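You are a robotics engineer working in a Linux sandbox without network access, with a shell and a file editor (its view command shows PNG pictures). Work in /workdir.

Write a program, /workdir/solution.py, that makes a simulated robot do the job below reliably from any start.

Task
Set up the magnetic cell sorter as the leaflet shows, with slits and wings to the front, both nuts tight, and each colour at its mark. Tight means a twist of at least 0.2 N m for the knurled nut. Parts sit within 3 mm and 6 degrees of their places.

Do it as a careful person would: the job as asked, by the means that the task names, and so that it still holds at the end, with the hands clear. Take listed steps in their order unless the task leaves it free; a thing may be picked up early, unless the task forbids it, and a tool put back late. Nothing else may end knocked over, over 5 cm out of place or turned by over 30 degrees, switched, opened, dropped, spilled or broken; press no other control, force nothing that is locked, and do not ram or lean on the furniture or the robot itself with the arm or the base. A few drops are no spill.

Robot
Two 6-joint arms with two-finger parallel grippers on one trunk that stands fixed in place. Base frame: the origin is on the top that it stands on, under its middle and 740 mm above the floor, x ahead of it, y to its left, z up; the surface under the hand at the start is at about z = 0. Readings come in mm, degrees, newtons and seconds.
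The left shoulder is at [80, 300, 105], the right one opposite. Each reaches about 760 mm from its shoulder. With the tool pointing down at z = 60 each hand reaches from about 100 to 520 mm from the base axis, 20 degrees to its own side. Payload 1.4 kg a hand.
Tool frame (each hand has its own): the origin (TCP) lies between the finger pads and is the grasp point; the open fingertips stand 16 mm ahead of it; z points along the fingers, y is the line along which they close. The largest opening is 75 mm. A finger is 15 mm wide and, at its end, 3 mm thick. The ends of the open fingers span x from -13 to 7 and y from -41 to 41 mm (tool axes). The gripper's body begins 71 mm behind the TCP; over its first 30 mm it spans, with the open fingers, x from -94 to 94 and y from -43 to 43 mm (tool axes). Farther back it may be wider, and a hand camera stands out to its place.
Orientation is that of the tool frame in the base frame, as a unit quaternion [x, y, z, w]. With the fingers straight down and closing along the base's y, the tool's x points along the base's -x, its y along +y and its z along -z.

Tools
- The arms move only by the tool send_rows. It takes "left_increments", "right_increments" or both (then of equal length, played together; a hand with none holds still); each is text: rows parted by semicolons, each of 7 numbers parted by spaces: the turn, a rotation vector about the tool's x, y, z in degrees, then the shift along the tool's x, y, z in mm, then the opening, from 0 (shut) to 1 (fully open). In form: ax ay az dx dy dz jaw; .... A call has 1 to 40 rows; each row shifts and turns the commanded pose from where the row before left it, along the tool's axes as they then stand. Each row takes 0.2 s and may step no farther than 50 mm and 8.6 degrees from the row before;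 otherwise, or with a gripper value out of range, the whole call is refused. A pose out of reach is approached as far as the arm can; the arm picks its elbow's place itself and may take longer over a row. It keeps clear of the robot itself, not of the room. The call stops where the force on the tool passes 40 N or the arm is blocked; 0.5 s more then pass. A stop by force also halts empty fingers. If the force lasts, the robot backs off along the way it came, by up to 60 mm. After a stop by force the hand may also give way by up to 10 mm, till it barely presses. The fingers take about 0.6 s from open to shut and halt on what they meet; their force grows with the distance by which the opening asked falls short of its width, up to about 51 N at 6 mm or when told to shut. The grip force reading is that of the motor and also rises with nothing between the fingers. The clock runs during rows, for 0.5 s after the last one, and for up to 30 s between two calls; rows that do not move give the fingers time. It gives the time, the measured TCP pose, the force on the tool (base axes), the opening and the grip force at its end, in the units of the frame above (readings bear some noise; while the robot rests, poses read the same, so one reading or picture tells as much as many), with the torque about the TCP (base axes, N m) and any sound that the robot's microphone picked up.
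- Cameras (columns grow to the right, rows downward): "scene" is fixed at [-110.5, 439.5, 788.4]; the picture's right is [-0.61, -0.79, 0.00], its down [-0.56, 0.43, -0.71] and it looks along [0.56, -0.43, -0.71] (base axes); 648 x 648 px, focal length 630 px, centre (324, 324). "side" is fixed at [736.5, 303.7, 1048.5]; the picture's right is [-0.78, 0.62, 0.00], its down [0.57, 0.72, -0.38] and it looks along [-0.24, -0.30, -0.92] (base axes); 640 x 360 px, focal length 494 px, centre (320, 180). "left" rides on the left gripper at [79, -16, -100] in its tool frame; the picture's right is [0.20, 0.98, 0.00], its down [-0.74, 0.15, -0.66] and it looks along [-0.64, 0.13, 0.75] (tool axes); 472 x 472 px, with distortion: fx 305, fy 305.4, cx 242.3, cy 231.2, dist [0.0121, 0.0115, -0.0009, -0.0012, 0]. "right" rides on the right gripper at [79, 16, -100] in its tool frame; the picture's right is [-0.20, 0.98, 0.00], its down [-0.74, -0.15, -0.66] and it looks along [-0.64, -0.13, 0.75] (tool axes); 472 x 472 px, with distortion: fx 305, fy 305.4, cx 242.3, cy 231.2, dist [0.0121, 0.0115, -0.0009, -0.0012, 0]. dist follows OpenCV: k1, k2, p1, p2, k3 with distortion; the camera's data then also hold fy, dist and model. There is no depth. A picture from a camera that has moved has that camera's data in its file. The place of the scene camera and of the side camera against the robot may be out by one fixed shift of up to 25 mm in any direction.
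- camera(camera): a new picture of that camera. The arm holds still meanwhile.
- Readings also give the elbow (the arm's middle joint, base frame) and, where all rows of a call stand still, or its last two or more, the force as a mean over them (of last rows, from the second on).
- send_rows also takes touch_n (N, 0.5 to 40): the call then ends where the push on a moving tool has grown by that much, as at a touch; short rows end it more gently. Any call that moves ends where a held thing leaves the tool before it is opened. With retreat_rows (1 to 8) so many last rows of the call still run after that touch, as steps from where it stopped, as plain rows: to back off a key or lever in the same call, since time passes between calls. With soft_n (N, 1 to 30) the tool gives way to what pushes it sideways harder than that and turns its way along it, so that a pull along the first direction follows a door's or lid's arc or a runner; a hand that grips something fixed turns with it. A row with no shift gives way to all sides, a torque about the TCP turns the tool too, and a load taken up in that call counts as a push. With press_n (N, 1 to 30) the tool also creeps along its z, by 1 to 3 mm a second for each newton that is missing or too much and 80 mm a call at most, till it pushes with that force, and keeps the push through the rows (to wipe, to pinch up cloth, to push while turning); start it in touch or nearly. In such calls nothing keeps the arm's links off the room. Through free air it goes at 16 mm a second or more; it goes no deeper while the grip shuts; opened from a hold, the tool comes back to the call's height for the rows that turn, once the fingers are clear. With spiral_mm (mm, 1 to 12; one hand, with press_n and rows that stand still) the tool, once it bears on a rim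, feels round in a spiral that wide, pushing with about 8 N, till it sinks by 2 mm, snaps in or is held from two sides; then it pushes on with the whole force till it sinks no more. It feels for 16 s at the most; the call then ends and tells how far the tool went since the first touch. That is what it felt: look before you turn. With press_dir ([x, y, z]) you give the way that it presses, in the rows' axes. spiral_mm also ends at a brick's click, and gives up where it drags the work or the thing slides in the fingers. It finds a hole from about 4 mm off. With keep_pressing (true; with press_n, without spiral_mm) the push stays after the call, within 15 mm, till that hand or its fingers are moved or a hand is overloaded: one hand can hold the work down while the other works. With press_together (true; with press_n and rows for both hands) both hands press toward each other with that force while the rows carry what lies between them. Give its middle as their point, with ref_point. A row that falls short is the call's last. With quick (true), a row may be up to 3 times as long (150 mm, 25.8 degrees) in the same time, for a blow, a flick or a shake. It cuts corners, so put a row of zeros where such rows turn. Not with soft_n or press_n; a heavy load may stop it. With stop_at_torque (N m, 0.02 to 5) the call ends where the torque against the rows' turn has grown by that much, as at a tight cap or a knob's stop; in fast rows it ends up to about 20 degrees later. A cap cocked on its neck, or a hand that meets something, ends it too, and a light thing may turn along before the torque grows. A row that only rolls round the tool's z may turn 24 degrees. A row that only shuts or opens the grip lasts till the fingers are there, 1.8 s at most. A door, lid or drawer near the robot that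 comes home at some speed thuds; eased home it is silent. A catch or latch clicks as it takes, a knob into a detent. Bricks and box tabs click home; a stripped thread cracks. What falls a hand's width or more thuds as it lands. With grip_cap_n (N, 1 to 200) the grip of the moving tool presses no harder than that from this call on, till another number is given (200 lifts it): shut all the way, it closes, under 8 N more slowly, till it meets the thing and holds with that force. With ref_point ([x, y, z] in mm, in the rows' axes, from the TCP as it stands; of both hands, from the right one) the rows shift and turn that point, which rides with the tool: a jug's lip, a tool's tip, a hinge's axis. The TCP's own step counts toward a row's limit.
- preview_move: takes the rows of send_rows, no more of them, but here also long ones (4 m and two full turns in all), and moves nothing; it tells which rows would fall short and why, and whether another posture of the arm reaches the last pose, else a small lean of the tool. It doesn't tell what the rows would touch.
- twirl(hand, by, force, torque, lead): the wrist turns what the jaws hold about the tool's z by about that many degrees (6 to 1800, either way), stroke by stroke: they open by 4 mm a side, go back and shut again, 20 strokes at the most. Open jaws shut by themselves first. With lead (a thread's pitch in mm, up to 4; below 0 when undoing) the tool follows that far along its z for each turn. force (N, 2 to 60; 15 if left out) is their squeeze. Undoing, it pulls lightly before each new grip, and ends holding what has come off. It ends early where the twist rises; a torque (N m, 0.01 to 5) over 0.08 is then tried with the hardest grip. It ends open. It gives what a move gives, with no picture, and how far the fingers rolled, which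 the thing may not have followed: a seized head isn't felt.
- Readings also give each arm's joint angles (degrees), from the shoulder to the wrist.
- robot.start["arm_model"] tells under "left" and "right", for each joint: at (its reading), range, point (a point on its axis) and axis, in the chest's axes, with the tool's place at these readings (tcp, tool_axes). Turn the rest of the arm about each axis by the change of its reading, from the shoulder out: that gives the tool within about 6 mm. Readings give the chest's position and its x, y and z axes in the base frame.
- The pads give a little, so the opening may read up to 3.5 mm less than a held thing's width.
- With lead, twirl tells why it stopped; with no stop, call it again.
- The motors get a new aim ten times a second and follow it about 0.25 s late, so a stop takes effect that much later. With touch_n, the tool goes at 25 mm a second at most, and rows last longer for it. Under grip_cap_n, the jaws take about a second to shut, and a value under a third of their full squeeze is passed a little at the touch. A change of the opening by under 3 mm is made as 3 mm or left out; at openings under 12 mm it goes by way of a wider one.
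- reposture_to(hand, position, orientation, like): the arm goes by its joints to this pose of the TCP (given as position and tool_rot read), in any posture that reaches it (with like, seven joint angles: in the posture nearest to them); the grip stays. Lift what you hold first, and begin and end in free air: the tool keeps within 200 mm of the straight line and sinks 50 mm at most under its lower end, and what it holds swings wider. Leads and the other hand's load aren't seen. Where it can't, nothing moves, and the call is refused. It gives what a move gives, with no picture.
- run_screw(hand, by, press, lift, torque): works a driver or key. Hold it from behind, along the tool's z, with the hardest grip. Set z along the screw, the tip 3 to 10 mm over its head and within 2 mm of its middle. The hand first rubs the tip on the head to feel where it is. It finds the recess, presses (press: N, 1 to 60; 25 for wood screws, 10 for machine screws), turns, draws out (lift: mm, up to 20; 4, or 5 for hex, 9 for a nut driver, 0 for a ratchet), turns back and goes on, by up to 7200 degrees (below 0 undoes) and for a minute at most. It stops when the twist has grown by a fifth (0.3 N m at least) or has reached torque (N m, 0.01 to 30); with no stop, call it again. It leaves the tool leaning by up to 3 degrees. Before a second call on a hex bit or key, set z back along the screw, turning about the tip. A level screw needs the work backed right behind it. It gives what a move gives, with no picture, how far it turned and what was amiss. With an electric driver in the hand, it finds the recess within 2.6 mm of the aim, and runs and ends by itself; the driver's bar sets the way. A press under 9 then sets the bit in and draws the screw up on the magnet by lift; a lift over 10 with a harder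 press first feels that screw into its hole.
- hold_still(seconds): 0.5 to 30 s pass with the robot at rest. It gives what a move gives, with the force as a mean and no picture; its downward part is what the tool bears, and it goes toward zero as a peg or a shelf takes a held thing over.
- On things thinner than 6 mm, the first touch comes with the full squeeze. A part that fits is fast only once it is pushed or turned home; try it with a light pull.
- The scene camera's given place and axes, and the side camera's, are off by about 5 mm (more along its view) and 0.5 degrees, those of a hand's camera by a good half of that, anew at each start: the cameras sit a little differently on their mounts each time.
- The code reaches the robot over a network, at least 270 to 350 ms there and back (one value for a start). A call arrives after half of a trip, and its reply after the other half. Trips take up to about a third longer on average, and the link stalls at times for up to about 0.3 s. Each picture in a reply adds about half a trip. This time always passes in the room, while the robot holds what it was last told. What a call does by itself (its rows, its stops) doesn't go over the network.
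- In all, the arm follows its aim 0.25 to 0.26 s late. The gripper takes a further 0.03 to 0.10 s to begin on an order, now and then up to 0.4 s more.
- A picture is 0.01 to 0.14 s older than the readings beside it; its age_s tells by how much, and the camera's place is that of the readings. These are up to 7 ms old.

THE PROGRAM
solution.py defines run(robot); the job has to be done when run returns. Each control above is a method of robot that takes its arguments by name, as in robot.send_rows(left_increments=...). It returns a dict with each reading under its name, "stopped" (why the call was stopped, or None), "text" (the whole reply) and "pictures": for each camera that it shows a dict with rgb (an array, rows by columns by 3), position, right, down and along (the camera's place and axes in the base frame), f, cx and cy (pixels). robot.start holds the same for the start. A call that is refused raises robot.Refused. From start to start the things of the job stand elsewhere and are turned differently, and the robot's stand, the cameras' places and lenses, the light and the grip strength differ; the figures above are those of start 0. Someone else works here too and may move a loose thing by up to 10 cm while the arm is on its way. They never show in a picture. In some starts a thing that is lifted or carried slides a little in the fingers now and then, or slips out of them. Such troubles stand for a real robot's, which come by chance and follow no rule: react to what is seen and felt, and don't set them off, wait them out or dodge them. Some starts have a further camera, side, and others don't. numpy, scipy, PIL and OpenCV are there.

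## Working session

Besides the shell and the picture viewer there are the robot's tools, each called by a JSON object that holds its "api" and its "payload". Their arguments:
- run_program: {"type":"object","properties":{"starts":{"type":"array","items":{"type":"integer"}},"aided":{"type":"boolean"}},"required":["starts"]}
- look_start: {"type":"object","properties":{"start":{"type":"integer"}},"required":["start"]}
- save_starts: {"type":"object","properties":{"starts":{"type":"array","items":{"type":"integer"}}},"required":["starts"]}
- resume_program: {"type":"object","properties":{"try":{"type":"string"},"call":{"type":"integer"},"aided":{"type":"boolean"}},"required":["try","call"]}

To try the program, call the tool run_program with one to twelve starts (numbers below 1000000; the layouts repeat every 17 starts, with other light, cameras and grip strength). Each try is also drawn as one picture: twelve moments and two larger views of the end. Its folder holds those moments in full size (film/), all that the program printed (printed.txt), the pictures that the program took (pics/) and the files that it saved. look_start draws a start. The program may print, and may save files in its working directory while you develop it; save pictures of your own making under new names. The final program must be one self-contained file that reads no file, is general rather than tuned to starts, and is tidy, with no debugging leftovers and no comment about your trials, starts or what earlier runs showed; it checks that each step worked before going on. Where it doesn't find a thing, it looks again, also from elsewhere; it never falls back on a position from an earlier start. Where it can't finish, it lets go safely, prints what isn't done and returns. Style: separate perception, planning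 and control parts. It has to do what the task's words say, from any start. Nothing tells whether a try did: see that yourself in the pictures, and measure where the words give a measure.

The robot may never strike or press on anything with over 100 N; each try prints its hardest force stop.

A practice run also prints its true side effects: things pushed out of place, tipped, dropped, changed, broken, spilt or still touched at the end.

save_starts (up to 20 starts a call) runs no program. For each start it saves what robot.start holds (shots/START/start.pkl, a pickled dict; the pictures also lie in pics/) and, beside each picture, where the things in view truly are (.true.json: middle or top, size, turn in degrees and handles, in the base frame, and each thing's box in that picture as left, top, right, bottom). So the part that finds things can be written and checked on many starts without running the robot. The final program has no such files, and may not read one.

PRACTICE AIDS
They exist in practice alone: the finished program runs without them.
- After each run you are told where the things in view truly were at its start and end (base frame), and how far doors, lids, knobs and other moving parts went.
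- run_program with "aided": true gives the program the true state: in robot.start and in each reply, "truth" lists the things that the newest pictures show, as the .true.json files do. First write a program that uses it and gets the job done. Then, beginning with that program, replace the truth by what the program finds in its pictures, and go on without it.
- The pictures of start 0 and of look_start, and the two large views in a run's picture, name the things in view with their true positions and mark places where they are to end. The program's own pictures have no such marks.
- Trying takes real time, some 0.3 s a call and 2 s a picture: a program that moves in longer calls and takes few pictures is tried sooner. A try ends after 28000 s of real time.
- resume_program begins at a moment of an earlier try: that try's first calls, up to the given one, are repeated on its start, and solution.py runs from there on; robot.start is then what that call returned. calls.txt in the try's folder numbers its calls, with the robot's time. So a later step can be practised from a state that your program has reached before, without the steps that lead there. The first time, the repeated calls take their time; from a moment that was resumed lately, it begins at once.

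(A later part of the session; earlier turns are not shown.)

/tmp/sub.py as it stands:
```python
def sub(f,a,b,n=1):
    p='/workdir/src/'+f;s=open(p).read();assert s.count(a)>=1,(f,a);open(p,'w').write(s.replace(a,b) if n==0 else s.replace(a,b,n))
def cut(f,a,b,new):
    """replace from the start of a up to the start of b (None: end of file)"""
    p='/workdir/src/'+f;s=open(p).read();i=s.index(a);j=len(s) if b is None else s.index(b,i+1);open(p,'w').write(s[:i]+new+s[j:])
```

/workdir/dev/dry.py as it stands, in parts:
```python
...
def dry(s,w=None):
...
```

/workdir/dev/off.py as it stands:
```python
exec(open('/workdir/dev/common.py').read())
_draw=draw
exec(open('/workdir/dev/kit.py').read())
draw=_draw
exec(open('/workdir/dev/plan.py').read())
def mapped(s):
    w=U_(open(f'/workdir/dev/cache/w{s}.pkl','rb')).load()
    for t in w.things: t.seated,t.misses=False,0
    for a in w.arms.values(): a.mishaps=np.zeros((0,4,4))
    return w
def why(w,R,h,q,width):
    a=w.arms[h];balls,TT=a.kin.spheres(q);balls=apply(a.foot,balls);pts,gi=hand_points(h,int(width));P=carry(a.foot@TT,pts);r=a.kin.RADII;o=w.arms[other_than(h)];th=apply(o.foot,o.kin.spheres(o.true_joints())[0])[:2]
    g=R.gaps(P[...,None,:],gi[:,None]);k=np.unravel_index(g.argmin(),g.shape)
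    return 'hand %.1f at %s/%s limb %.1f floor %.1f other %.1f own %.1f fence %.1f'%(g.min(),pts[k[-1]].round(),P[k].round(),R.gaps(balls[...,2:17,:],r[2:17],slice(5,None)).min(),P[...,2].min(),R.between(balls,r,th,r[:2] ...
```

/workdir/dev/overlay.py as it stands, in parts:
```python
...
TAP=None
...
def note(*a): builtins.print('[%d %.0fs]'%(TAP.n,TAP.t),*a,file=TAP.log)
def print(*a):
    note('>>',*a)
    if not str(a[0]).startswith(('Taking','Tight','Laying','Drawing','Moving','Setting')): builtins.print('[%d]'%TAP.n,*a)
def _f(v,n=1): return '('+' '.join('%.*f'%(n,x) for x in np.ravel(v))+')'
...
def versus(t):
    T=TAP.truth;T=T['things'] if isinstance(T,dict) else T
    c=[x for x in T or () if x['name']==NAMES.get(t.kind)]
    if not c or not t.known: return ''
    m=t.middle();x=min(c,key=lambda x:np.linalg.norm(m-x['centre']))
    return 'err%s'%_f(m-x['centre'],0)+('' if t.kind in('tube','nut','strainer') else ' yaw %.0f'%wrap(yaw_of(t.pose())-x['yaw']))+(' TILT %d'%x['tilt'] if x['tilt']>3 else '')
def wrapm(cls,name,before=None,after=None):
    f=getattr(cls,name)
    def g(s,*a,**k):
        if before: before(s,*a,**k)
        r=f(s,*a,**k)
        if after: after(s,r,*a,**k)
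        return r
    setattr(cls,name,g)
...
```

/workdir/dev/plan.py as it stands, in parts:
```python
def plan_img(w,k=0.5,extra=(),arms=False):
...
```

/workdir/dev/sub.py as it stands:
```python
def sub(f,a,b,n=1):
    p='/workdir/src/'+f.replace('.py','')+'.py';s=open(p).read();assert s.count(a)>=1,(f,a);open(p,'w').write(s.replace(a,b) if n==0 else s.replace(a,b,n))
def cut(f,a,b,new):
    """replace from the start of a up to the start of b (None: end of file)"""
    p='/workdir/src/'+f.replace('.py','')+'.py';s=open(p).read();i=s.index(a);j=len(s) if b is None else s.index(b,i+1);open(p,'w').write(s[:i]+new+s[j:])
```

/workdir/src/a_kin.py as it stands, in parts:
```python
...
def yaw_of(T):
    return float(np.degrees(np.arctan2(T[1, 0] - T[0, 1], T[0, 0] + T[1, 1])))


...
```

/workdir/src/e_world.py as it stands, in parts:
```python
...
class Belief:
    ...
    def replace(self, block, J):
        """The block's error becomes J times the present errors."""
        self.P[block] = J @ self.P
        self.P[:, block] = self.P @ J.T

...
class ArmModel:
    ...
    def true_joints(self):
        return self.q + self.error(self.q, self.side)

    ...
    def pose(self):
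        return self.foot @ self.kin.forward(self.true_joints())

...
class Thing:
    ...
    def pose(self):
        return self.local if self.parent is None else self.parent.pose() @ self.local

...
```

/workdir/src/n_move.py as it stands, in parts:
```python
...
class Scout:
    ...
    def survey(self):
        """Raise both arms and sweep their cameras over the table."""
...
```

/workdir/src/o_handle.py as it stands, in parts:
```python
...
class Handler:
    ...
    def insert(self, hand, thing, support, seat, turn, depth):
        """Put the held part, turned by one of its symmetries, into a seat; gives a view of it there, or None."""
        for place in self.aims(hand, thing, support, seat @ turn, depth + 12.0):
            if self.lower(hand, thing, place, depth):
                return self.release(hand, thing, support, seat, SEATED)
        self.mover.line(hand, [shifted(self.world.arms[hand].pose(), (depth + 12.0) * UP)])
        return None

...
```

```bash
cd /workdir && cat src/n_move.py src/m_drive.py
```

```text
class Mover:
    """Takes the arms through free room, keeps them out of each other's way, and notices what goes amiss."""

    def __init__(self, drive):
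        self.drive, self.world, self.busy = drive, drive.world, None

    def cargo(self, hand):
        thing = self.world.held_by(hand)
        return None if thing is None else apply(thing.local, thing.shape.skin(12.0))

    def emptied(self, hand):
        """Whether the fingers have lost what they held."""
        thing = self.world.held_by(hand)
        return thing is not None and self.world.arms[hand].width < 0.5 * HANDLING[thing.kind].width

    def check(self, hand, stop=None):
        if stop:
            raise Trouble(stop)
        if self.emptied(hand):
            raise Trouble("the part has left the fingers")

    def line(self, hand, poses, pace=Driver.SLOW):
        self.check(hand, self.drive.line(hand, poses, pace))

    def travel(self, hand, q):
        """Go to true joint angles if there is a way."""
        drive, arm = self.drive, self.world.arms[hand]
        self.busy = hand
        if drive.lost[hand]:
            drive.resync(hand)
        router = Router(Room(self.world), hand, max(arm.width, drive.opening[hand]), self.cargo(hand))
        way = router.find(arm.true_joints(), q)
        if way is not None:
            self.check(hand, drive.follow(hand, way))
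            drive.learn_sag(hand)
        return way is not None

    def wait(self, hand, theirs, distance=100.0):
        """Have an arm wait at least this far from some postures of the other one, if it can."""
        arm = self.world.arms[hand]
        here = arm.true_joints()
        if np.abs(RESTS - here).max(1).min() < 4.0 and apart(self.world, other_than(hand), theirs, here) > distance:
            return True
        for q in waiting_postures(self.world, Room(self.world), hand, theirs, self.cargo(hand)):
            if np.abs(q - here).max() < 4.0 or self.travel(hand, q):
                return True
        return False

    def rest(self, hand):
        return self.wait(hand, self.world.arms[other_than(hand)].true_joints()[None], 0.0)

    def go(self, hand, q, then=()):
        """Go to true joint angles, with the other arm clear of these and of the tool poses that follow."""
        arm = self.world.arms[hand]
        if arm.kin.room(q + arm.kin.STRETCH) < -1.0:
            raise Trouble("the place is out of reach")
        postures = np.array([*np.linspace(arm.true_joints(), q, 5), *(self.drive.joints(hand, T) for T in then)])
        if not self.wait(other_than(hand), postures):
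            self.rest(hand)
            self.wait(other_than(hand), postures)
        if not self.travel(hand, q) and not (self.wait(other_than(hand), postures, 150.0) and self.travel(hand, q)):
            raise Trouble("there is no free way")

    def approach(self, hand, poses):
        """Go to the first of the tool poses that a piece of work needs."""
        self.go(hand, self.drive.joints(hand, poses[0]), poses[1:])

    def withdraw(self, hand, without=()):
        """Back the hand off in the direction with the most room."""
        arm, T = self.world.arms[hand], self.world.arms[hand].pose()
        ends = [backed(T, 55.0), shifted(T, 50.0 * UP), T @ pose(p=(0, 0, -55.0)), backed(T, 35.0), shifted(T, 30.0 * UP),
                T @ pose(p=(0, 0, -30.0))]
        q = self.drive.joints(hand, np.array([[blend(T, end, s) for s in (0.3, 0.6, 1.0)] for end in ends]))
        gap = Room(self.world, without).clearance(hand, q, arm.width, self.cargo(hand))
        merit = np.minimum(gap, 3.0 * arm.kin.room(q + arm.kin.STRETCH)).sum(1) - (0, 1, 2, 8, 8, 9)
        return self.drive.line(hand, [ends[merit.argmax()]])


class Scout:
    """Takes pictures, from where they are needed, and finds things again that are not where they were."""

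    def __init__(self, mover):
        self.mover, self.drive, self.world = mover, mover.drive, mover.world
        self.finder = Finder(self.world)
        self.fixed = [name for name in self.world.cameras if name not in HANDS]
        self.sweeps = {hand: SWEEP[SWEEP[:, 0] > arm.q[0] - 35.0] for hand, arm in self.world.arms.items()}

    def survey(self):
        """Raise both arms and sweep their cameras over the table."""
        world, drive = self.world, self.drive
        views, homes = [world.view(name, data) for name, data in drive.reply["pictures"].items()], {}
        for hand, arm in world.arms.items():
            homes[hand] = RESTS[np.abs(RESTS - (arm.q[0], -15, 80, 85, 90, 0)).sum(1).argmin()]
            self.mover.check(hand, drive.follow(hand, [arm.true_joints() - (0, 25, 0, 0, 0, 0), homes[hand]]))
            drive.resync(hand)
        views += [drive.picture(name) for name in self.fixed]
        for hand in HANDS:
            for q in self.sweeps[hand]:
                self.mover.check(hand, drive.follow(hand, [q]))
                drive.learn_sag(hand)
                views.append(drive.picture(hand))
            self.mover.check(hand, drive.follow(hand, [homes[hand]]))
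        with world.meanwhile():
            self.finder.build(views)
        return views

    def look(self, camera):
        """Take a picture and check all things against it."""
        view = self.drive.picture(camera)
        self.world.recall(view)
        self.world.sight_fingers(view)
        view.verdict = self.world.observe(view, self.world.things)
        for thing, seen in view.verdict.items():
            if seen or (seen is False and (camera in HANDS or not thing.small)):
                thing.misses = 0 if seen else thing.misses + 1
        return view

    def round_about(self, point, distance, count, beside=15.0, used=()):
        """Views of a point from the cameras of the empty hands, each from a new direction."""
        used = list(used)
        for _ in range(count):
            room = Room(self.world)
            options = [(vantage(self.world, room, hand, point, distance, used, beside), hand)
                       for hand in HANDS if self.world.held_by(hand) is None]
            options = [(*option, hand) for option, hand in options if option]
            if options:
                _, q, direction, hand = min(options, key=lambda option: option[0])
                used.append(direction)
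                yield from self.look_from(hand, q)

    def look_from(self, hand, q):
        self.drive.opening[hand] = 75.0
        idle = other_than(hand)
        if self.world.held_by(idle) is None:
            self.mover.wait(idle, np.linspace(self.world.arms[hand].true_joints(), q, 5))
        if Room(self.world).clearance(hand, q, 75.0) > 10.0 and self.mover.travel(hand, q):
            yield self.look(hand)

    def tour(self, point):
        """Batches of views: round a point first, then of the whole table."""
        if point is not None:
            yield [self.look(name) for name in self.fixed] + list(self.round_about(point, 230.0, 2))
            yield list(self.round_about(point, 170.0, 3))
        for hand in HANDS:
            if self.world.held_by(hand) is None:
                views = [view for q in self.sweeps[hand] for view in self.look_from(hand, q)]
                self.mover.rest(hand)
                yield views + [self.look(name) for name in self.fixed]
        spots = np.mgrid[120:760:160, -640:560:160, 20:21].reshape(3, -1).T.astype(float)
        spots = spots[self.world.inland(spots) > -60.0]
        for first in range(0, len(spots), 4):
            yield [view for spot in spots[first:first + 4] for view in self.round_about(spot, 260.0, 1)]

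    def confirm(self, thing, view=None):
        """Whether a thing is where it is believed to be; where the views do not tell, it is taken to be."""
        votes = [] if view is None else [view.verdict.get(thing)]
        views = self.round_about(thing.middle(), 150.0 if thing.small else 220.0, 4, thing.shape.ball()[1])
        while votes.count(True) <= votes.count(False) < 3:
            view = next(views, None)
            if view is None:
                break
            votes.append(view.verdict.get(thing))
        return votes.count(True) >= votes.count(False)

    def locate(self, thing, near=None, guesses=()):
        """Find a thing: where it is believed to be, at guessed (support, pose) pairs, round there, and else anywhere."""
        views, finder = [], self.finder
        for batch in self.tour(thing.middle() if thing.known else near):
            views += batch
            with self.world.meanwhile():
                for support in thing.lineage()[:-1]:
                    if finder.votes(support, views) < 0:
                        finder.seek(support, views)
                loose = thing.known and thing.small and thing.parent is None
                if (loose and finder.seek(thing, views)) or finder.recognise(thing, views, guesses) or (not loose and finder.seek(thing, views)):
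                    thing.misses = 0
                    return True
        return False


# ------------------------------------------------------------------ control

class Trouble(Exception):
    """A step did not go as planned."""


class Missed(Trouble):
    """A thing is not where it was believed to be."""

    def __init__(self, thing):
        super().__init__(f"the {thing.name} is not where it was expected")
        self.thing = thing


class Driver:
    """Moves the arms to true poses, against their friction, and keeps the world model in step."""

    BAND, BAND_BY_WEIGHT = np.array([0.25, 0.25, 0.5, 0.52, 0.48, 0.4]), np.array([0.0, 0.07, 0.0, 0.0, 0.0, 0.0])
    JERK = np.array([0.12, 0.17, 0.24, 0.18, 0.18, 0.18])
    STIFFNESS = np.radians([80.0, 80.0, 80.0, 5.0, 5.0, 5.0])
    SUBSETS = (np.arange(1, 64)[:, None] >> np.arange(6) & 1).astype(bool)
    FAST, SLOW, CREEP = 42.0, 12.0, 4.0
    STRETCHED = 45.0

    def __init__(self, robot, world):
        self.robot, self.world, self.reply = robot, world, robot.start
        self.aim = {hand: read_pose(robot.start, hand) for hand in HANDS}
        self.lost = {hand: False for hand in HANDS}
        self.opening = {hand: robot.start[hand + "_gripper_width"] for hand in HANDS}
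        self.sag = {hand: np.zeros(6) for hand in HANDS}
        self.force = {hand: (np.zeros(3), np.zeros(3)) for hand in HANDS}

    def lead(self, hand, q):
        """How far the aim must lead the joints for the hand to exert its force at its point of the tool."""
        force, point = self.force[hand]
        at, along, T = self.world.arms[hand].kin.axes(q)
        return self.sag[hand] + np.cross(along, apply(T, point) - at) @ force / 1000.0 / self.STIFFNESS

    def band(self, hand, q):
        """How far friction holds each joint back from its aim."""
        return self.BAND + self.BAND_BY_WEIGHT * np.abs(self.world.arms[hand].kin.gravity(q))

    def joints(self, hand, T):
        """The true joint angles for a true pose of the tool."""
        arm = self.world.arms[hand]
        return arm.kin.inverse(inv(arm.foot) @ T)[0]

    def note(self, reply, hand=None, path=()):
        self.reply = reply
        for name, arm in self.world.arms.items():
            q = arm.kin.inverse(read_pose(reply, name))[0]
            arm.moved(q, arm.side_after((list(path[:-2]) if name == hand else []) + [q]))
            arm.width = reply[name + "_gripper_width"]

    def picture(self, camera):
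        """A view from a camera; that of a hand is taken again till the hand has come to rest."""
        eye, calm = self.world.cameras[camera], 0
        for _ in range(4):
            before, view = eye.camera()[0], self.world.view(camera, self.robot.camera(camera=camera)["pictures"][camera])
            calm = calm + 1 if np.abs(untwist(inv(before) @ view.T) * (1, 1, 1, 3, 3, 3)).max() < 2.0 else 0
            if calm > (camera in HANDS and eye.q[2] < 36.0):
                break
        return view

    def send(self, hand, aims, path=(), **options):
        """Send commanded poses as rows; gives None, or why the call ended early."""
        rows, before = [], self.aim[hand]
        for aim in aims:
            step = untwist(inv(before) @ aim)
            parts = int(max(np.linalg.norm(step[:3]) / 49.0, np.linalg.norm(step[3:]) / 8.5)) + 1
            for k in range(parts):
                to = blend(before, aim, 1.0 / (parts - k))
                step, before = untwist(inv(before) @ to), to
                rows.append(" ".join("%.3f" % v for v in (*step[3:], *step[:3], min(self.opening[hand] / 75.0, 1.0))))
        for first in range(0, len(rows), 40):
            reply = self.robot.send_rows(**{hand + "_increments": ";".join(rows[first:first + 40])}, **options)
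            why = reply["stopped"] or ("out of reach" if "out of reach" in reply["text"] else None)
            if why:
                self.note(reply)
                self.aim[hand], self.lost[hand] = read_pose(reply, hand), True
                return why
        self.note(reply, hand, path)
        self.aim[hand] = before
        return None

    def resync(self, hand):
        """Make the commanded pose known again, with the hand in free air."""
        T = read_pose(self.reply, hand)
        self.note(self.robot.reposture_to(hand=hand, position=T[:3, 3].tolist(),
                                          orientation=Rot.from_matrix(T[:3, :3]).as_quat().tolist()))
        self.aim[hand], self.lost[hand] = T, False

    def follow(self, hand, corners, pace=FAST, **options):
        """Go through true joint angles, easing in and out; `pace` is the longest row in mm."""
        arm = self.world.arms[hand]
        corners = np.vstack([arm.true_joints(), corners])
        fine = np.vstack([np.linspace(a, b, 12, endpoint=False) for a, b in zip(corners, corners[1:])] + [corners[-1]])
        T = arm.kin.forward(fine)
        turns = np.degrees(np.linalg.norm(np.diff(T[:, :3, :3], axis=0), axis=(1, 2))) / np.sqrt(2)
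        run = np.append(0, np.cumsum(np.maximum(np.linalg.norm(np.diff(T[:, :3, 3], axis=0), axis=1), 5.5 * turns) + 1e-6))
        count = int(run[-1] / pace + 2.4)
        speed = np.minimum(1.0, 0.3 + 0.35 * np.minimum(np.arange(count), np.arange(count)[::-1]))
        marks = run[-1] * np.cumsum(speed) / speed.sum()
        path = [arm.reading_for(q) for q in np.stack([np.interp(marks, run, column) for column in fine.T], 1)]
        aims, side, before = [], np.zeros(6), arm.q
        for q in path:
            side, before = np.clip(side + (q - before) / 0.2, -1, 1), q
            aims.append(q + self.band(hand, q) * side + self.lead(hand, q))
        aims.insert(0, arm.q + 0.7 * self.band(hand, arm.q) * np.clip((path[0] - arm.q) / 0.2, -1, 1) + self.lead(hand, arm.q))
        aims += aims[-1:] * (4 if path[-1][2] < self.STRETCHED else 0)
        why = self.send(hand, arm.kin.forward(np.array(aims)), path, **options)
        self.short = path[-1] - arm.q
        return why

    def line(self, hand, poses, pace=SLOW, **options):
        """Go along straight lines through true poses of the tool."""
        poses = [self.world.arms[hand].pose()] + list(poses)
        steps = [blend(A, B, s) for A, B in zip(poses, poses[1:])
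                 for s in np.linspace(0, 1, 2 + int(np.abs(untwist(inv(A) @ B) * (1, 1, 1, 4, 4, 4)).max() / 10))[1:]]
        return self.follow(hand, self.joints(hand, np.array(steps)), pace, **options)

    def learn_sag(self, hand):
        """After a move through free air, what is left of the way shows a steady pull on the joints."""
        if self.world.arms[hand].q[2] > self.STRETCHED:
            self.sag[hand] += 0.3 * np.clip(self.short, -1.0, 1.0) + self.short - np.clip(self.short, -0.8, 0.8)

    def miss(self, hand, T, point=(0.0, 0.0, 0.0)):
        """The shift of a point of the tool and the turn, in base axes, that remain to reach a pose."""
        now = self.world.arms[hand].pose()
        return np.concatenate([apply(T, point) - apply(now, point), rotvec(T[:3, :3] @ now[:3, :3].T)])

    def settle(self, hand, T, point=(0.0, 0.0, 0.0), across=1.0, height=1.5, turn=1.2, tries=6):
        """Nudge as few joints as will do until a point of the tool is within these bounds of its place."""
        arm, scale = self.world.arms[hand], 1.0 / np.array([across, across, height, turn, turn, turn])
        urge = np.zeros(6)
        for attempt in range(tries + 1):
            miss = self.miss(hand, T, point) * scale
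            if max(np.hypot(*miss[:2]), abs(miss[2]), np.linalg.norm(miss[3:])) < 1:
                return True
            if attempt == tries:
                return False
            at, along, now = arm.kin.axes(arm.true_joints())
            J = np.vstack([np.radians(np.cross(along, apply(now, point) - at)).T, along.T]) * scale[:, None]
            best = (np.inf, None)
            for chosen in self.SUBSETS:
                step = np.zeros(6)
                step[chosen] = np.linalg.solve(J[:, chosen].T @ J[:, chosen] + 0.05 * np.eye(chosen.sum()), J[:, chosen].T @ miss)
                cost = ((miss - J @ step) ** 2).sum() + ((J * self.JERK)[:, chosen] ** 2).sum()
                best = min(best, (cost, step), key=lambda r: r[0])
            way, before = np.sign(best[1]), arm.q
            step = best[1] - arm.terms[3] * (way - arm.side) * np.abs(way)
            urge = np.where(urge * way > 0, urge, 0.0)
            aim = before + step + way * self.band(hand, before) + urge + self.lead(hand, before)
            if self.send(hand, [arm.kin.forward(aim)] * (3 if before[2] < self.STRETCHED else 1)):
                return False
            stuck = np.abs(arm.q - before) < 0.07
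            if before[2] > self.STRETCHED:
                self.sag[hand] += 0.2 * np.clip(before + step + urge - arm.q, -2, 2) * ~stuck
            urge = np.where(stuck, 1.4 * urge + 0.16 * way, 0.0)

    def relax(self, hand):
        """Take the aim back to where the hand is, so that it presses on nothing."""
        arm = self.world.arms[hand]
        return self.send(hand, [arm.kin.forward(arm.q + self.lead(hand, arm.q))])

    def jaws(self, hand, opening, force=None):
        """Open or shut the fingers; gives their opening afterwards."""
        self.opening[hand] = opening
        options = {} if force is None else {"grip_cap_n": force}
        self.send(hand, [self.aim[hand]], **options)
        return self.world.arms[hand].width
```

```bash
cd /workdir && cat dev/dry.py dev/dryall.sh dev/build.sh
```

```text
"""kinematic dry run of the job logic on mapped layouts: python dev/dry.py 0 1 2"""
exec(open('/workdir/dev/off.py').read())
class FakeRobot:
    class Refused(Exception): pass
class FakeDriver(Driver):
    def __init__(s,w):
        s.world,s.robot=w,FakeRobot();s.lost={h:False for h in HANDS};s.opening={h:75. for h in HANDS};s.force={};s.sag={h:np.zeros(6) for h in HANDS}
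        s.reply={h+'_torque':(0,0,.6) for h in HANDS};s.aim={h:np.eye(4) for h in HANDS};s.time=0;s.minroom=99
    def follow(s,h,corners,pace=42,**k):
        a=s.world.arms[h];C=np.vstack([a.true_joints(),corners]);s.time+=1.2+.2*np.linalg.norm(np.diff(a.kin.forward(C)[:,:3,3],axis=0),axis=1).sum()/pace
        r=a.kin.room(C[1:]).min()
        if r<0: print('   !! room %.1f'%r)
        a.q=a.reading_for(C[-1]);a.q=a.q+C[-1]-a.true_joints()
        if not s.world.held_by(h) and s.opening[h]>0: a.width=s.opening[h]
    def learn_sag(s,h): pass
    def settle(s,*a,**k): s.time+=3;return True
    def relax(s,h): s.time+=1
    def jaws(s,h,o,f=None): s.opening[h]=o;s.world.arms[h].width=o;s.time+=2;return o
def fake_look(s,cam):
    v=type('V',(),{})();v.verdict={t:True for t in s.world.things};v.T=s.world.cameras[cam].camera()[0];s.drive.time+=.5;return v
def fake_shut(s,h,width,force): s.drive.opening[h]=0;s.world.arms[h].width=width
def fake_locate(s,t,near=None,guesses=()): n=len(next(s.tour(t.middle())));return True
_swing=Tightener.swing
def fake_swing(s,h,place,grip,a,b,pace=42):
    _swing(s,h,place,grip,a,b,pace);n=s.handler.touched
    if n.parent is s.world.stand and b<a: n.local=shifted(n.local,-UP*(a-b)/360*1.25)
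_tight=Tightener.tighten
def fake_tighten(s,n,seat):
    b=best_stroke(s.world,n);print('   stroke',b[0],b[2]-b[3],'tilt %.0f'%np.degrees(np.arccos(-b[1][2,2])));_tight(s,n,seat)
_pick=Handler.pick
def fake_pick(s,h,t,g):
    T=t.pose()@g;print('   ',h,t.middle()[:2].round(),'tilt %.0f'%np.degrees(np.arccos(np.clip(-T[2,2],-1,1))));_pick(s,h,t,g)
Scout.look,Handler.shut,Scout.locate,Tightener.swing,Tightener.tighten,Handler.pick=fake_look,fake_shut,fake_locate,fake_swing,fake_tighten,fake_pick
_travel=Mover.travel
def fake_travel(s,h,q):
    ok=_travel(s,h,q)
    if not ok:
        w=s.world;R=Room(w);a=w.arms[h];wd=max(a.width,s.drive.opening[h]);c=s.cargo(h)
        print('   no way',h,a.true_joints().round(),q.round(),'other',w.arms[other_than(h)].q.round(),'gaps %.1f %.1f'%(R.clearance(h,a.true_joints(),wd,c),R.clearance(h,q,wd,c)),'\n     from',why(w,R,h,a.true_joints(),wd),'\n     to',why(w,R,h,q,wd))
        cv2.imwrite('/tmp/noway.png',plan_img(w))
    return ok
Mover.travel=fake_travel
def dry(s,w=None):
    w=w or mapped(s)
    for t in w.things: t.origin=None
    for a in w.arms.values(): a.width=75.
    job=Job.__new__(Job);W,D=World,Driver
    globals().update(World=lambda st:w,Driver=type('D',(),dict(__new__=lambda c,r,w:FakeDriver(w),SLOW=12.,CREEP=4.,FAST=42.)))
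    job.__init__(type('R',(),dict(start=None))());globals().update(World=W,Driver=D)
    ims=[plan_img(w)];t0=time.time();_f=job.fetch
    def fetch(slot):
        if len(ims)==1: ims.append(plan_img(w))
        _f(slot)
    job.fetch=fetch;job.work();job.finish();print('== layout',s,'robot time %.0f'%job.drive.time,'cpu %.0f'%(time.time()-t0));return ims
if __name__=='__main__':
    for s in sys.argv[1:]:
        ims=dry(int(s));cv2.imwrite(f'/tmp/dry{s}.png',np.hstack(ims))
#!/bin/bash
# dry-run layouts on two cores; short report
cd /workdir; export OMP_NUM_THREADS=1
printf "%s\n" "$@" | xargs -P 2 -I{} sh -c 'timeout 280 python -u dev/dry.py {} > /tmp/dry{}.txt 2>&1'
for s in "$@"; do echo "--- $s"; grep -v "^    [lr]\|^Taking\|^Tightening" /tmp/dry$s.txt | uniq -c | sed 's/^ *1 //' | head -30; done
#!/bin/bash
cd /workdir; cat src/[a-z]_*.py > solution.py; [ "$1" = final ] || cat dev/overlay.py >> solution.py; python -c "import ast;ast.parse(open('solution.py').read())" && echo built
```

```bash
cd /workdir && cat > /tmp/e1.py <<'EOF'
import sys; sys.path.insert(0,'dev')
from sub import sub,cut
sub('p_job','''        self.fitness, self.arranged_for, self.checked = None, None, False
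''','''        self.fitness, self.arranged_for, self.surveyed, self.checked = None, None, False, False
''')
sub('p_job','''        world = self.world
        for thing in world.things:
            if (thing.misses''','''        world = self.world
        if not self.surveyed:
            self.surveyed = bool(self.scout.survey())
            return True
        for thing in world.things:
            if (thing.misses''')
sub('p_job','''            except (Trouble, self.drive.robot.Refused) as error:
                trouble, count''','''            except self.setbacks as error:
                trouble, count''')
sub('p_job','''            except (Trouble, self.drive.robot.Refused) as error:
                print(f"Trouble''','''            except self.setbacks as error:
                print(f"Trouble''')
sub('p_job','''        self.filled, self.tight,''','''        self.setbacks = Trouble, robot.Refused, ArithmeticError, AttributeError, LookupError, TypeError, ValueError, cv2.error
        self.filled, self.tight,''')
sub('p_job','''    job.scout.survey()
''','')
EOF
python /tmp/e1.py; cat dev/overlay.py; sed -n 1,30p src/a_kin.py
```

```text
# ================= development overlay (not part of the program) =================
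import pickle, io, zlib, builtins, traceback, time as _time, os
class P_(pickle.Pickler):
    def persistent_id(s,o):
        if isinstance(o,Tap): return 'TAP'
        return o.__name__ if isinstance(o,type) and globals().get(o.__name__) is o else None
class U_(pickle.Unpickler):
    def persistent_load(s,n): return globals()[n]
def dumps(o):
    b=io.BytesIO();P_(b).dump(o);return zlib.compress(b.getvalue(),1)
def loads(f): return U_(io.BytesIO(zlib.decompress(open(f,'rb').read()))).load()
TAP=None
class Tap:
    def __init__(s,robot,record=True):
        s.robot,s.start,s.Refused,s.n,s.t,s.truth=robot,robot.start,robot.Refused,0,robot.start['time_s'],None
        s.log=open('log.txt' if record else os.devnull,'w',buffering=1);s.rec=open('replies.pkl' if record else os.devnull,'wb');s.keep('start',{},robot.start)
    def keep(s,name,kw,r):
        if 'pictures' in r: r=dict(r,pictures={c:dict(p,rgb=cv2.imencode('.png',np.asarray(p['rgb']))[1] if name=='start' else None) for c,p in r['pictures'].items()})
        pickle.dump((name,kw,r),s.rec);s.rec.flush()
    def __getattr__(s,name):
        def call(**kw):
            try: r=getattr(s.robot,name)(**kw)
            except s.Refused as e: s.keep(name,kw,{'refused':str(e)});s.n+=1;note('REFUSED',name,e);raise
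            s.n+=1;s.t=r.get('time_s',s.t);s.keep(name,kw,r)
            if r.get('truth'): s.truth=r['truth']
            if r.get('stopped') or 'out of reach' in r.get('text',''): note('STOP',r.get('stopped') or 'out of reach')
            if 'sound' in r.get('text','').lower(): note('SOUND',[l for l in r['text'].split('\n') if 'sound' in l.lower()])
            return r
        return call
def note(*a): builtins.print('[%d %.0fs]'%(TAP.n,TAP.t),*a,file=TAP.log)
def print(*a):
    note('>>',*a)
    if not str(a[0]).startswith(('Taking','Tight','Laying','Drawing','Moving','Setting')): builtins.print('[%d]'%TAP.n,*a)
def _f(v,n=1): return '('+' '.join('%.*f'%(n,x) for x in np.ravel(v))+')'
NAMES={'stand':'sorter stand','rack':'collecting rack','bar':'magnet bar','tube':'collecting tube','column':'separation column','strainer':'cell strainer','nut':'knurled nut'}
def versus(t):
    T=TAP.truth;T=T['things'] if isinstance(T,dict) else T
    c=[x for x in T or () if x['name']==NAMES.get(t.kind)]
    if not c or not t.known: return ''
    m=t.middle();x=min(c,key=lambda x:np.linalg.norm(m-x['centre']))
    return 'err%s'%_f(m-x['centre'],0)+('' if t.kind in('tube','nut','strainer') else ' yaw %.0f'%wrap(yaw_of(t.pose())-x['yaw']))+(' TILT %d'%x['tilt'] if x['tilt']>3 else '')
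def wrapm(cls,name,before=None,after=None):
    f=getattr(cls,name)
    def g(s,*a,**k):
        if before: before(s,*a,**k)
        r=f(s,*a,**k)
        if after: after(s,r,*a,**k)
        return r
    setattr(cls,name,g)
def _look(s,v,cam):
    w=s.world;h=[t for t in w.things if t.parent in w.arms.values()] or [t for t in [JOB.handler.touched] if t]
    note('  look',cam,'seen',sum(x is True for x in v.verdict.values()),'missed',[t.name for t,x in v.verdict.items() if x is False],'|',*['%s %s %s'%(t.name,v.verdict.get(t),versus(t)) for t in h+[w.stand]*(w.stand not in h)],*[_f(t.local[:3,3]) for t in h if t.known and (t.held or t.kind=='nut')])
wrapm(Scout,'look',after=_look)
def _tilt(T): return np.degrees(np.arccos(np.clip(-T[2,2],-1,1)))
wrapm(Handler,'grasp',before=lambda s,h,t,g,*a,**k:note(' grasp',h,t.name,_f(t.middle(),0),'tilt %.0f'%_tilt(t.pose()@g),'grip',_f(g[:3,3],0),'q',_f(s.drive.joints(h,t.pose()@g),0)))
wrapm(Handler,'shut',after=lambda s,r,h,w,f:note('  shut %.1f'%s.world.arms[h].width))
wrapm(Handler,'lay',before=lambda s,h,t,p:note(' lay',t.name,_f(p[:2,3],0),'yaw %.0f'%yaw_of(p)))
wrapm(Handler,'lower',after=lambda s,r,h,t,p,d:note('  lower',r,_f(untwist(inv(p)@t.pose())),'F',_f(s.drive.reply[h+'_wrist_force'],0),'q',_f(s.world.arms[h].q,0)))
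wrapm(Handler,'tow',before=lambda s,t:note(' tow',t.hand,t.post,_f(t.track[0][:2,3],0),'%.0f'%yaw_of(t.track[0]),'->',_f(t.track[-1][:2,3],0),'%.0f'%yaw_of(t.track[-1])))
wrapm(Handler,'drag',after=lambda s,r,h,T:note('  drag miss',_f(s.drive.miss(h,T[-1])),'F',_f(s.drive.reply[h+'_wrist_force'],0)))
wrapm(Handler,'rake',before=lambda s,t,p:note(' rake',p.hand,t.name,'gripped' if p.gripped else 'tip','tilt %.0f'%_tilt(p.tools[0]),_f(p.track[0][:2,3],0),'%.0f'%yaw_of(p.track[0]),'->',_f(p.track[-1][:2,3],0),'%.0f'%yaw_of(p.track[-1])))
wrapm(Driver,'settle',after=lambda s,r,h,T,point=(0,0,0),*a,**k:None if r else note('  unsettled',_f(s.miss(h,T,point))))
wrapm(Scout,'locate',after=lambda s,r,t,*a:note(' locate',t.name,r,*((_f(t.pose()[:3,3],0),'yaw %.0f up %.2f'%(yaw_of(t.pose()),t.pose()[2,2]),versus(t)) if t.known else ())))
wrapm(Tightener,'wrench',after=lambda s,r,h,*a:note('  wrench',r,'%.2f'%s.torque(h)))
wrapm(Mover,'travel',after=lambda s,r,h,q:None if r else note('  no way',h,_f(s.world.arms[h].q,0),_f(q,0)))
def _survey(s,r):
    note('survey: unknown',[t.name for t in s.world.things if not t.known],*['%s %s'%(t.name,versus(t)) for t in (s.world.stand,s.world.rack,s.world.bar)],'lying',[t.name for t in s.world.known() if t.pose()[2,2]<.7])
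wrapm(Scout,'survey',after=_survey)
def _save(s,*a):
    if TAP.record and TAP.n!=getattr(s,'saved',None):
        s.saved=TAP.n;s.drive.reply={k:v for k,v in s.drive.reply.items() if k!='pictures'};open('st%d.pkl'%TAP.n,'wb').write(dumps(s))
wrapm(Job,'step',before=_save)
_Job_init=Job.__init__
def _init(s,robot):
    global JOB
    JOB=s;_Job_init(s,robot)
Job.__init__=_init
_run=run
def run(robot,record=True):
    global TAP,JOB
    TAP=Tap(robot,record);TAP.record=record;t0=_time.process_time()
    try:
        if robot.start['time_s']>0:
            f=open('/workdir/dev/resume.txt').read().split();JOB=loads(f[0]);TAP.n=JOB.saved;JOB.drive.robot=TAP;open('resumed.txt','w').write(f[0]) if record else 0
            JOB.MOST_STEPS=int(f[1]) if len(f)>1 else 160
            JOB.work()
            if len(f)<2: JOB.finish()
        else: _run(TAP)
    except Exception:
        if not record: raise
        note(traceback.format_exc());builtins.print(traceback.format_exc()[-700:])
    builtins.print('calls',TAP.n,'time %.0f cpu %.0f'%(TAP.t,_time.process_time()-t0))
from collections import Counter
from contextlib import contextmanager
from functools import cached_property, lru_cache
from itertools import product
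from typing import NamedTuple

import cv2
import numpy as np
from scipy.ndimage import map_coordinates, maximum_filter, maximum_filter1d
from scipy.optimize import linear_sum_assignment
from scipy.sparse.csgraph import dijkstra
from scipy.spatial import ConvexHull
from scipy.spatial.transform import Rotation as Rot

UP = np.array([0.0, 0.0, 1.0])
HANDS = ("left", "right")


# ---------------------------------------------------------------- geometry

def other_than(hand):
    return HANDS[hand == "left"]


def unit(v):
    v = np.asarray(v, float)
    return v / np.linalg.norm(v, axis=-1, keepdims=True)


def wrap(deg):
```

```bash
cd /workdir && cat src/i_rake.py src/k_vantage.py; cat dev/off.py
```

```text
# --------------------------------------- planning: sliding things on the table

def towed(place, turn, point, step, gyration):
    """Where a thing slides to when a point of it, about which it can swivel, is moved by a short step."""
    lever = point * turn
    after = turn * np.exp(1j * np.imag(np.conj(lever) * step) / (gyration ** 2 + np.abs(point) ** 2))
    return place + lever + step - point * after, after


class Pull(NamedTuple):
    """A pull along the table: the tool's poses, and the poses of the part that they bring along."""
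    cost: float
    hand: str
    gripped: bool
    tools: np.ndarray
    track: np.ndarray


class Raker:
    """Plans to draw a part nearer that lies too far off to be lifted: by its end, or with a fingertip on its top."""

    TIP = np.array([(x, y, 15.3) for x in (5.8, -7.5) for y in (-3.0, 3.0)])
    STANCES = np.array(list(product(np.arange(-45, 46, 7.5), (36, 42, 47, 52, 56, 59, 62, 64, 66, 68, 70),
                                    np.arange(-105, 106, 15))), float)
    STEP, STEPS, HOVER, OVERHANG = 20.0, 10, 22.0, 7.0

    def __init__(self, world, thing, room=None):
        self.world, self.thing, self.room = world, thing, room or Room(world, [thing])
        self.T = thing.pose()
        self.skin = apply(self.T, thing.shape.skin(10.0))
        self.top, self.middle = self.skin[:, 2].max(), planar(apply(self.T, thing.shape.ball()[0]))

    def reach(self, hand, tools):
        """The joint angles for poses of the tool, and whether the arm can stretch that far."""
        arm = self.world.arms[hand]
        q = arm.kin.inverse(inv(arm.foot) @ tools)[0]
        return q, arm.kin.room(q + arm.kin.STRETCH) > 1.5

    def gap(self, hand, tools, width):
        """The free room round the arm at poses of the tool; negative where they are out of reach."""
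        q, fit = self.reach(hand, tools)
        gap = np.full(fit.shape, -1.0)
        if fit.any():
            gap[fit] = self.room.clearance(hand, q[fit], width, floor=7.0, alone=True)
        return gap

    def touches(self, hand, spot):
        """(cost, tool pose, point of contact) for the shut fingers laid over the part's far edge, or as near that as they get."""
        arm = self.world.arms[hand]
        outward = np.exp(1j * np.angle(spot - arm.root()))
        swerve, tilt, roll = self.STANCES[::1 if self.thing.small else 4].T
        R = tool_rot(np.angle(outward, deg=True) + swerve, tilt) @ axis_rot(2, roll)
        corners = carry(pose(R), self.TIP)
        weight = np.exp(corners[..., 2:].min(1, keepdims=True) - corners[..., 2:])
        tip = (weight * corners).sum(1) / weight.sum(1)
        ahead = outward * np.exp(1j * np.radians(swerve))[:, None]
        along = np.arange(0.0, 250.0, 2.0)
        inside = self.thing.shape.distance(apply(inv(self.T), spatial(spot + along * ahead, 0.7 * self.top))) < 1.0
        edge = (along * inside).max(1)
        along = edge[:, None] + np.arange(self.OVERHANG, -(12.0 if self.thing.small else 24.0), -4.0)
        tools = pose(R[:, None], spatial(spot + along * ahead, self.top) - tip[:, None])
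        q, reach = self.reach(hand, tools)
        stance, step = np.nonzero(reach)
        cost = (np.minimum(step, 4) * (2.0 if self.thing.small else 1.0) + 0.04 * tilt[stance] + ((q[reach, 4] - 90.0) / 25.0) ** 2
                + 0.06 * np.maximum(42.0 - q[reach, 2], 0.0) + np.abs(np.sin(np.radians(2 * roll[stance]))) + arm.shyness(tools[reach]))
        tools, contacts, found = tools[reach], (spot + np.minimum(along, edge[:, None]) * ahead)[reach], []
        for some in np.array_split(np.argsort(cost), len(cost) // 300 + 1):
            if len(found) < 20 and len(some):
                gap = np.minimum(self.gap(hand, tools[some], 0.0), self.gap(hand, shifted(tools[some], self.HOVER * UP), 0.0))
                found += [(cost[k] + 25.0 / free, tools[k], contacts[k]) for k, free in zip(some, gap) if free > 4.0]
        return found

    def grips(self, hand):
        """(cost, tool pose, None) for grips on a long part."""
        reach = self.thing.shape.corners[:, 0].max() - 12.0
        grips = grips_for(self.thing, self.T, reach * np.array([-1, -0.8, 0.8, 1]))
        cost, turn = rate(self.world.arms[hand], self.thing.kind, self.T, grips, 5.0, self.room, True)
        tools = self.T @ symmetries(self.thing.kind)[turn] @ grips.poses
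        return [(0.3 * cost[k], tools[k], None) for k in np.flatnonzero(np.isfinite(cost))]

    def worth(self, poses):
        """How hard it is to grip the part at each of these poses."""
        grips, middle = grips_for(self.thing, self.T), planar(carry(poses, self.thing.shape.ball()[0][None])[:, 0])
        return np.min([np.minimum((rate(arm, self.thing.kind, poses, grips, Planner.LIFT)[0] + grips.cost).min(-1), 14.0)
                       + 0.06 * np.maximum(np.abs(middle - arm.root()) - 590.0, 0) for arm in self.world.arms.values()], 0)

    def pull(self, hand, cost, tool, contact, swerve):
        back = self.world.arms[hand].root() - planar(tool[:3, 3]) if contact is None else -planar(tool[:3, 2])
        way = self.STEP * np.exp(1j * (np.angle(back) + np.radians(swerve)))
        tools = pose(tool[:3, :3], tool[:3, 3] + spatial(way * np.arange(self.STEPS)))
        states, shape = [(self.middle, 1.0 + 0j)], self.thing.shape
        point = 0.0 if contact is None or self.thing.small else contact - self.middle
        for _ in tools[1:]:
            states.append(towed(*states[-1], point, way, 0.6 * shape.ball()[1]))
        moves = lying_at(*np.array(states).T) @ pose(p=-spatial(self.middle))
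        swept = self.room.gaps(carry(moves, self.skin * (1, 1, 0)))
        gap = np.minimum.accumulate(self.gap(hand, tools, 0.0 if contact is not None else HANDLING[self.thing.kind].width + SPARE))
        count = int(np.cumprod((gap > 3.0) & (swept >= min(swept[0], 8.0))).sum())
        if count < 3:
            return None
        costs = self.worth(moves[2:count] @ self.T) + 0.15 * np.arange(2, count) + 15.0 / gap[2:count]
        count = costs.argmin() + 3
        return Pull(cost + costs.min() + (swerve / 15.0) ** 2, hand, contact is None, tools[:count], moves[:count] @ self.T)

    def holds(self):
        """(hand, cost, tool pose, point of contact) for the best few ways to get hold of the part."""
        half = 0.0 if self.thing.small else self.thing.shape.corners[:, 0].max() - 14.0
        spots = self.middle + planar(self.T[:3, 0]) * np.unique(half * np.linspace(-1, 1, 5))
        found = []
        for hand in HANDS:
            for some in [self.touches(hand, spot) for spot in spots] + ([] if self.thing.small else [self.grips(hand)]):
                found += [(hand, *hold) for hold in sorted(some, key=lambda hold: hold[0])[:(12 if self.thing.small else 4):3]]
        return found

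    def frees(self, pull):
        """Whether the part can be taken after a pull, or has at least come in from afar."""
        T, arms = pull.track[-1], self.world.arms.values()
        return (min(abs(self.middle - arm.root()) for arm in arms) > 600.0
                or any(np.isfinite(rate(arm, self.thing.kind, T, grips_for(self.thing, T), Planner.LIFT, self.room, True)[0]).any()
                       for arm in arms))

    def best(self):
        """The best pull, or None."""
        pulls = [self.pull(*hold, swerve) for hold in self.holds() for swerve in (0.0, -18.0, 18.0)]
        return next(filter(self.frees, sorted(filter(None, pulls), key=lambda pull: pull.cost)), None)


# ------------------------------------------- planning: where to look and to wait

RESTS = np.array([(swing, *bend, 90.0, 0.0) for swing in range(-90, 46, 15)
                  for bend in ((-15, 80, 85), (-8, 42, 85), (-20, 60, 85))])
SWEEP = np.array([(-70, -5, 77, 83, 51, 87), (-40, -5, 77, 83, 51, 87), (0, -20, 90, 85, 55, 87), (20, 20, 50, 85, 51, 87),
                  (45, -5, 77, 83, 51, 87), (30, -15, 80, 85, 90, 0), (45, -5, 77, 83, 129, -87),
                  (80, -15, 90, 85, 129, -87)], float)
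OUTLOOKS = np.array(list(product(range(-75, 76, 15), range(-30, 61, 10), range(-90, 91, 30))), float)


def apart(world, hand, postures, others):
    """For each posture of the other arm, its least distance from this arm in any of some postures."""
    arm, other = world.arms[hand], world.arms[other_than(hand)]
    mine = apply(arm.foot, arm.kin.spheres(postures)[0])
    theirs = apply(other.foot, other.kin.spheres(others)[0])[..., 4:, :]
    return Room.between(theirs, other.kin.RADII[4:], mine.reshape(-1, 3), np.tile(arm.kin.RADII, len(mine)))


def waiting_postures(world, room, hand, theirs, cargo=None):
    """Where an arm can wait while the other one takes some postures, best first."""
    arm = world.arms[hand]
    gap, distance = room.clearance(hand, RESTS, arm.width, cargo, alone=True), apart(world, other_than(hand), theirs, RESTS)
    cost = (np.abs(RESTS[:, 0] + 15.0) / 60.0 + np.abs(RESTS - arm.q).max(1) / 150.0 + np.abs(RESTS[:, 1] + 15.0) / 30.0
            + 0.3 * (Room.FAR - gap) + 0.05 * np.maximum(140.0 - distance, 0.0))
    return RESTS[np.argsort(cost)[:4]]


def vantage(world, room, hand, point, distance, used=(), beside=15.0):
    """(cost, posture, direction) from which a hand's camera sees a point, unlike the directions used; or None.

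    What stands within `beside` of the point is taken to be the thing that is looked at.
    """
    arm = world.arms[hand]
    swerve, tilt, roll = OUTLOOKS.T
    R = np.tile(tool_rot(np.angle(planar(point) - arm.root(), deg=True) + swerve, tilt) @ axis_rot(2, roll), (3, 1, 1))
    far = distance * np.repeat([1.0, 1.3, 1.7], len(tilt))
    ray = R @ unit((-0.3, 0.0, 0.95))
    q, slack = arm.kin.inverse(inv(arm.foot) @ pose(R, point - far[:, None] * ray - R @ arm.mount[:3, 3]))
    sight = point - np.linspace(beside, distance, 40)[:, None] * ray[:, None]
    hidden = (room.height[room.cell(sight)] > sight[..., 2]).any(1)
    alike = np.max([ray @ direction for direction in used] or [np.zeros(len(ray))], 0)
    cost = (2.0 * far / distance + Router.length(arm.q, q) / 700.0 + 5.0 * hidden + 12.0 * np.maximum(alike - 0.75, 0.0)
            + 3.0 * np.maximum(ray[:, 2] + 0.6, 0.0) + np.where(slack > 5.0, 0.0, np.inf))
    order = np.argsort(cost)[:min(np.isfinite(cost).sum(), 150)]
    if len(order):
        free = order[room.clearance(hand, q[order], 75.0, alone=world.held_by(other_than(hand)) is None) > 19.0]
        if len(free):
            return cost[free[0]], q[free[0]], ray[free[0]]
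    return None


def best_stroke(world, nut):
    """(hand, grip, first heading, last heading) of the longest stroke on a nut that sits on its post."""
    room, place = Room(world, [world.bar, nut]), apply(world.stand.pose(), (*nut.local[:2, 3], NUT_START))
    grips, found = grips_for(nut, np.eye(4)), []
    for hand, arm in world.arms.items():
        for grip, cost in zip(*grips):
            first, last = longest_stroke(arm, place, grip, room)
            found.append((min(first - last, 140.0) - 20.0 * cost, (hand, grip, first, last)))
    return max(found, key=lambda option: option[0])[1]
exec(open('/workdir/dev/common.py').read())
_draw=draw
exec(open('/workdir/dev/kit.py').read())
draw=_draw
exec(open('/workdir/dev/plan.py').read())
def mapped(s):
    w=U_(open(f'/workdir/dev/cache/w{s}.pkl','rb')).load()
    for t in w.things: t.seated,t.misses=False,0
    for a in w.arms.values(): a.mishaps=np.zeros((0,4,4))
    return w
def why(w,R,h,q,width):
    a=w.arms[h];balls,TT=a.kin.spheres(q);balls=apply(a.foot,balls);pts,gi=hand_points(h,int(width));P=carry(a.foot@TT,pts);r=a.kin.RADII;o=w.arms[other_than(h)];th=apply(o.foot,o.kin.spheres(o.true_joints())[0])[:2]
    g=R.gaps(P[...,None,:],gi[:,None]);k=np.unravel_index(g.argmin(),g.shape)
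    return 'hand %.1f at %s/%s limb %.1f floor %.1f other %.1f own %.1f fence %.1f'%(g.min(),pts[k[-1]].round(),P[k].round(),R.gaps(balls[...,2:17,:],r[2:17],slice(5,None)).min(),P[...,2].min(),R.between(balls,r,th,r[:2]).min(),R.between(balls[...,13:,:],r[13:],balls[...,:6,:],r[:6]).min(),22-((balls[...,:2]@R.fence[:,:2].T+R.fence[:,2]).max(-1)+r).max())
```

```bash
cd /workdir && cat > /tmp/e1.py <<'EOF'
import sys; sys.path.insert(0,'dev')
from sub import sub,cut
sub('n_move','''drive.reply["pictures"].items()''','''drive.reply.get("pictures", {}).items()''')
sub('n_move','''arm.true_joints() - (0, 25, 0, 0, 0, 0), homes''','''arm.true_joints() - (0, np.clip(arm.q[1] + 15.0, 0, 25), 0, 0, 0, 0), homes''')
s=open('dev/overlay.py').read()
s=s.replace("def _save(s,*a):","""wrapm(Job,'recover',before=lambda s,e:None if isinstance(e,(Trouble,TAP.Refused)) else (note('BUG',''.join(traceback.format_exception(e))),builtins.print('BUG',''.join(traceback.format_exception(e))[-500:])))
wrapm(Handler,'scrape',after=lambda s,r,h,t,p:note('  scraped',_f(t.pose()[:2,3],0),'%.0f'%yaw_of(t.pose()),versus(t),'F',_f(s.drive.reply[h+'_wrist_force'],0)))
def _save(s,*a):""")
open('dev/overlay.py','w').write(s)
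s=open('dev/dry.py').read()
s=s.replace("    ims=[plan_img(w)];t0","    job.surveyed=True;job.setbacks=(Trouble,)\n    ims=[plan_img(w)];t0")
open('dev/dry.py','w').write(s)
EOF
python /tmp/e1.py; python --version; time dev/dryall.sh 0 1 2 3
```

```text
Python 3.13.15
--- 0
Traceback (most recent call last):
  File "/workdir/dev/dry.py", line 58, in <module>
    ims=dry(int(s));cv2.imwrite(f'/tmp/dry{s}.png',np.hstack(ims))
  File "/workdir/dev/dry.py", line 49, in dry
    job.__init__(type('R',(),dict(start=None))());globals().update(World=W,Driver=D)
    ~~~~~~~~~~~~^^^^^^^^^^^^^^^^^^^^^^^^^^^^^^^^^
  File "/workdir/src/p_job.py", line 20, in __init__
    self.setbacks = Trouble, robot.Refused, ArithmeticError, AttributeError, LookupError, TypeError, ValueError, cv2.error
                             ^^^^^^^^^^^^^
AttributeError: 'R' object has no attribute 'Refused'
--- 1
Traceback (most recent call last):
  File "/workdir/dev/dry.py", line 58, in <module>
    ims=dry(int(s));cv2.imwrite(f'/tmp/dry{s}.png',np.hstack(ims))
  File "/workdir/dev/dry.py", line 49, in dry
    job.__init__(type('R',(),dict(start=None))());globals().update(World=W,Driver=D)
    ~~~~~~~~~~~~^^^^^^^^^^^^^^^^^^^^^^^^^^^^^^^^^
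  File "/workdir/src/p_job.py", line 20, in __init__
    self.setbacks = Trouble, robot.Refused, ArithmeticError, AttributeError, LookupError, TypeError, ValueError, cv2.error
                             ^^^^^^^^^^^^^
AttributeError: 'R' object has no attribute 'Refused'
--- 2
Traceback (most recent call last):
  File "/workdir/dev/dry.py", line 58, in <module>
    ims=dry(int(s));cv2.imwrite(f'/tmp/dry{s}.png',np.hstack(ims))
  File "/workdir/dev/dry.py", line 49, in dry
    job.__init__(type('R',(),dict(start=None))());globals().update(World=W,Driver=D)
    ~~~~~~~~~~~~^^^^^^^^^^^^^^^^^^^^^^^^^^^^^^^^^
  File "/workdir/src/p_job.py", line 20, in __init__
    self.setbacks = Trouble, robot.Refused, ArithmeticError, AttributeError, LookupError, TypeError, ValueError, cv2.error
                             ^^^^^^^^^^^^^
AttributeError: 'R' object has no attribute 'Refused'
--- 3
Traceback (most recent call last):
  File "/workdir/dev/dry.py", line 58, in <module>
    ims=dry(int(s));cv2.imwrite(f'/tmp/dry{s}.png',np.hstack(ims))
  File "/workdir/dev/dry.py", line 49, in dry
    job.__init__(type('R',(),dict(start=None))());globals().update(World=W,Driver=D)
    ~~~~~~~~~~~~^^^^^^^^^^^^^^^^^^^^^^^^^^^^^^^^^
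  File "/workdir/src/p_job.py", line 20, in __init__
    self.setbacks = Trouble, robot.Refused, ArithmeticError, AttributeError, LookupError, TypeError, ValueError, cv2.error
                             ^^^^^^^^^^^^^
AttributeError: 'R' object has no attribute 'Refused'
real	0m0.991s
user	0m1.715s
sys	0m0.165s
```

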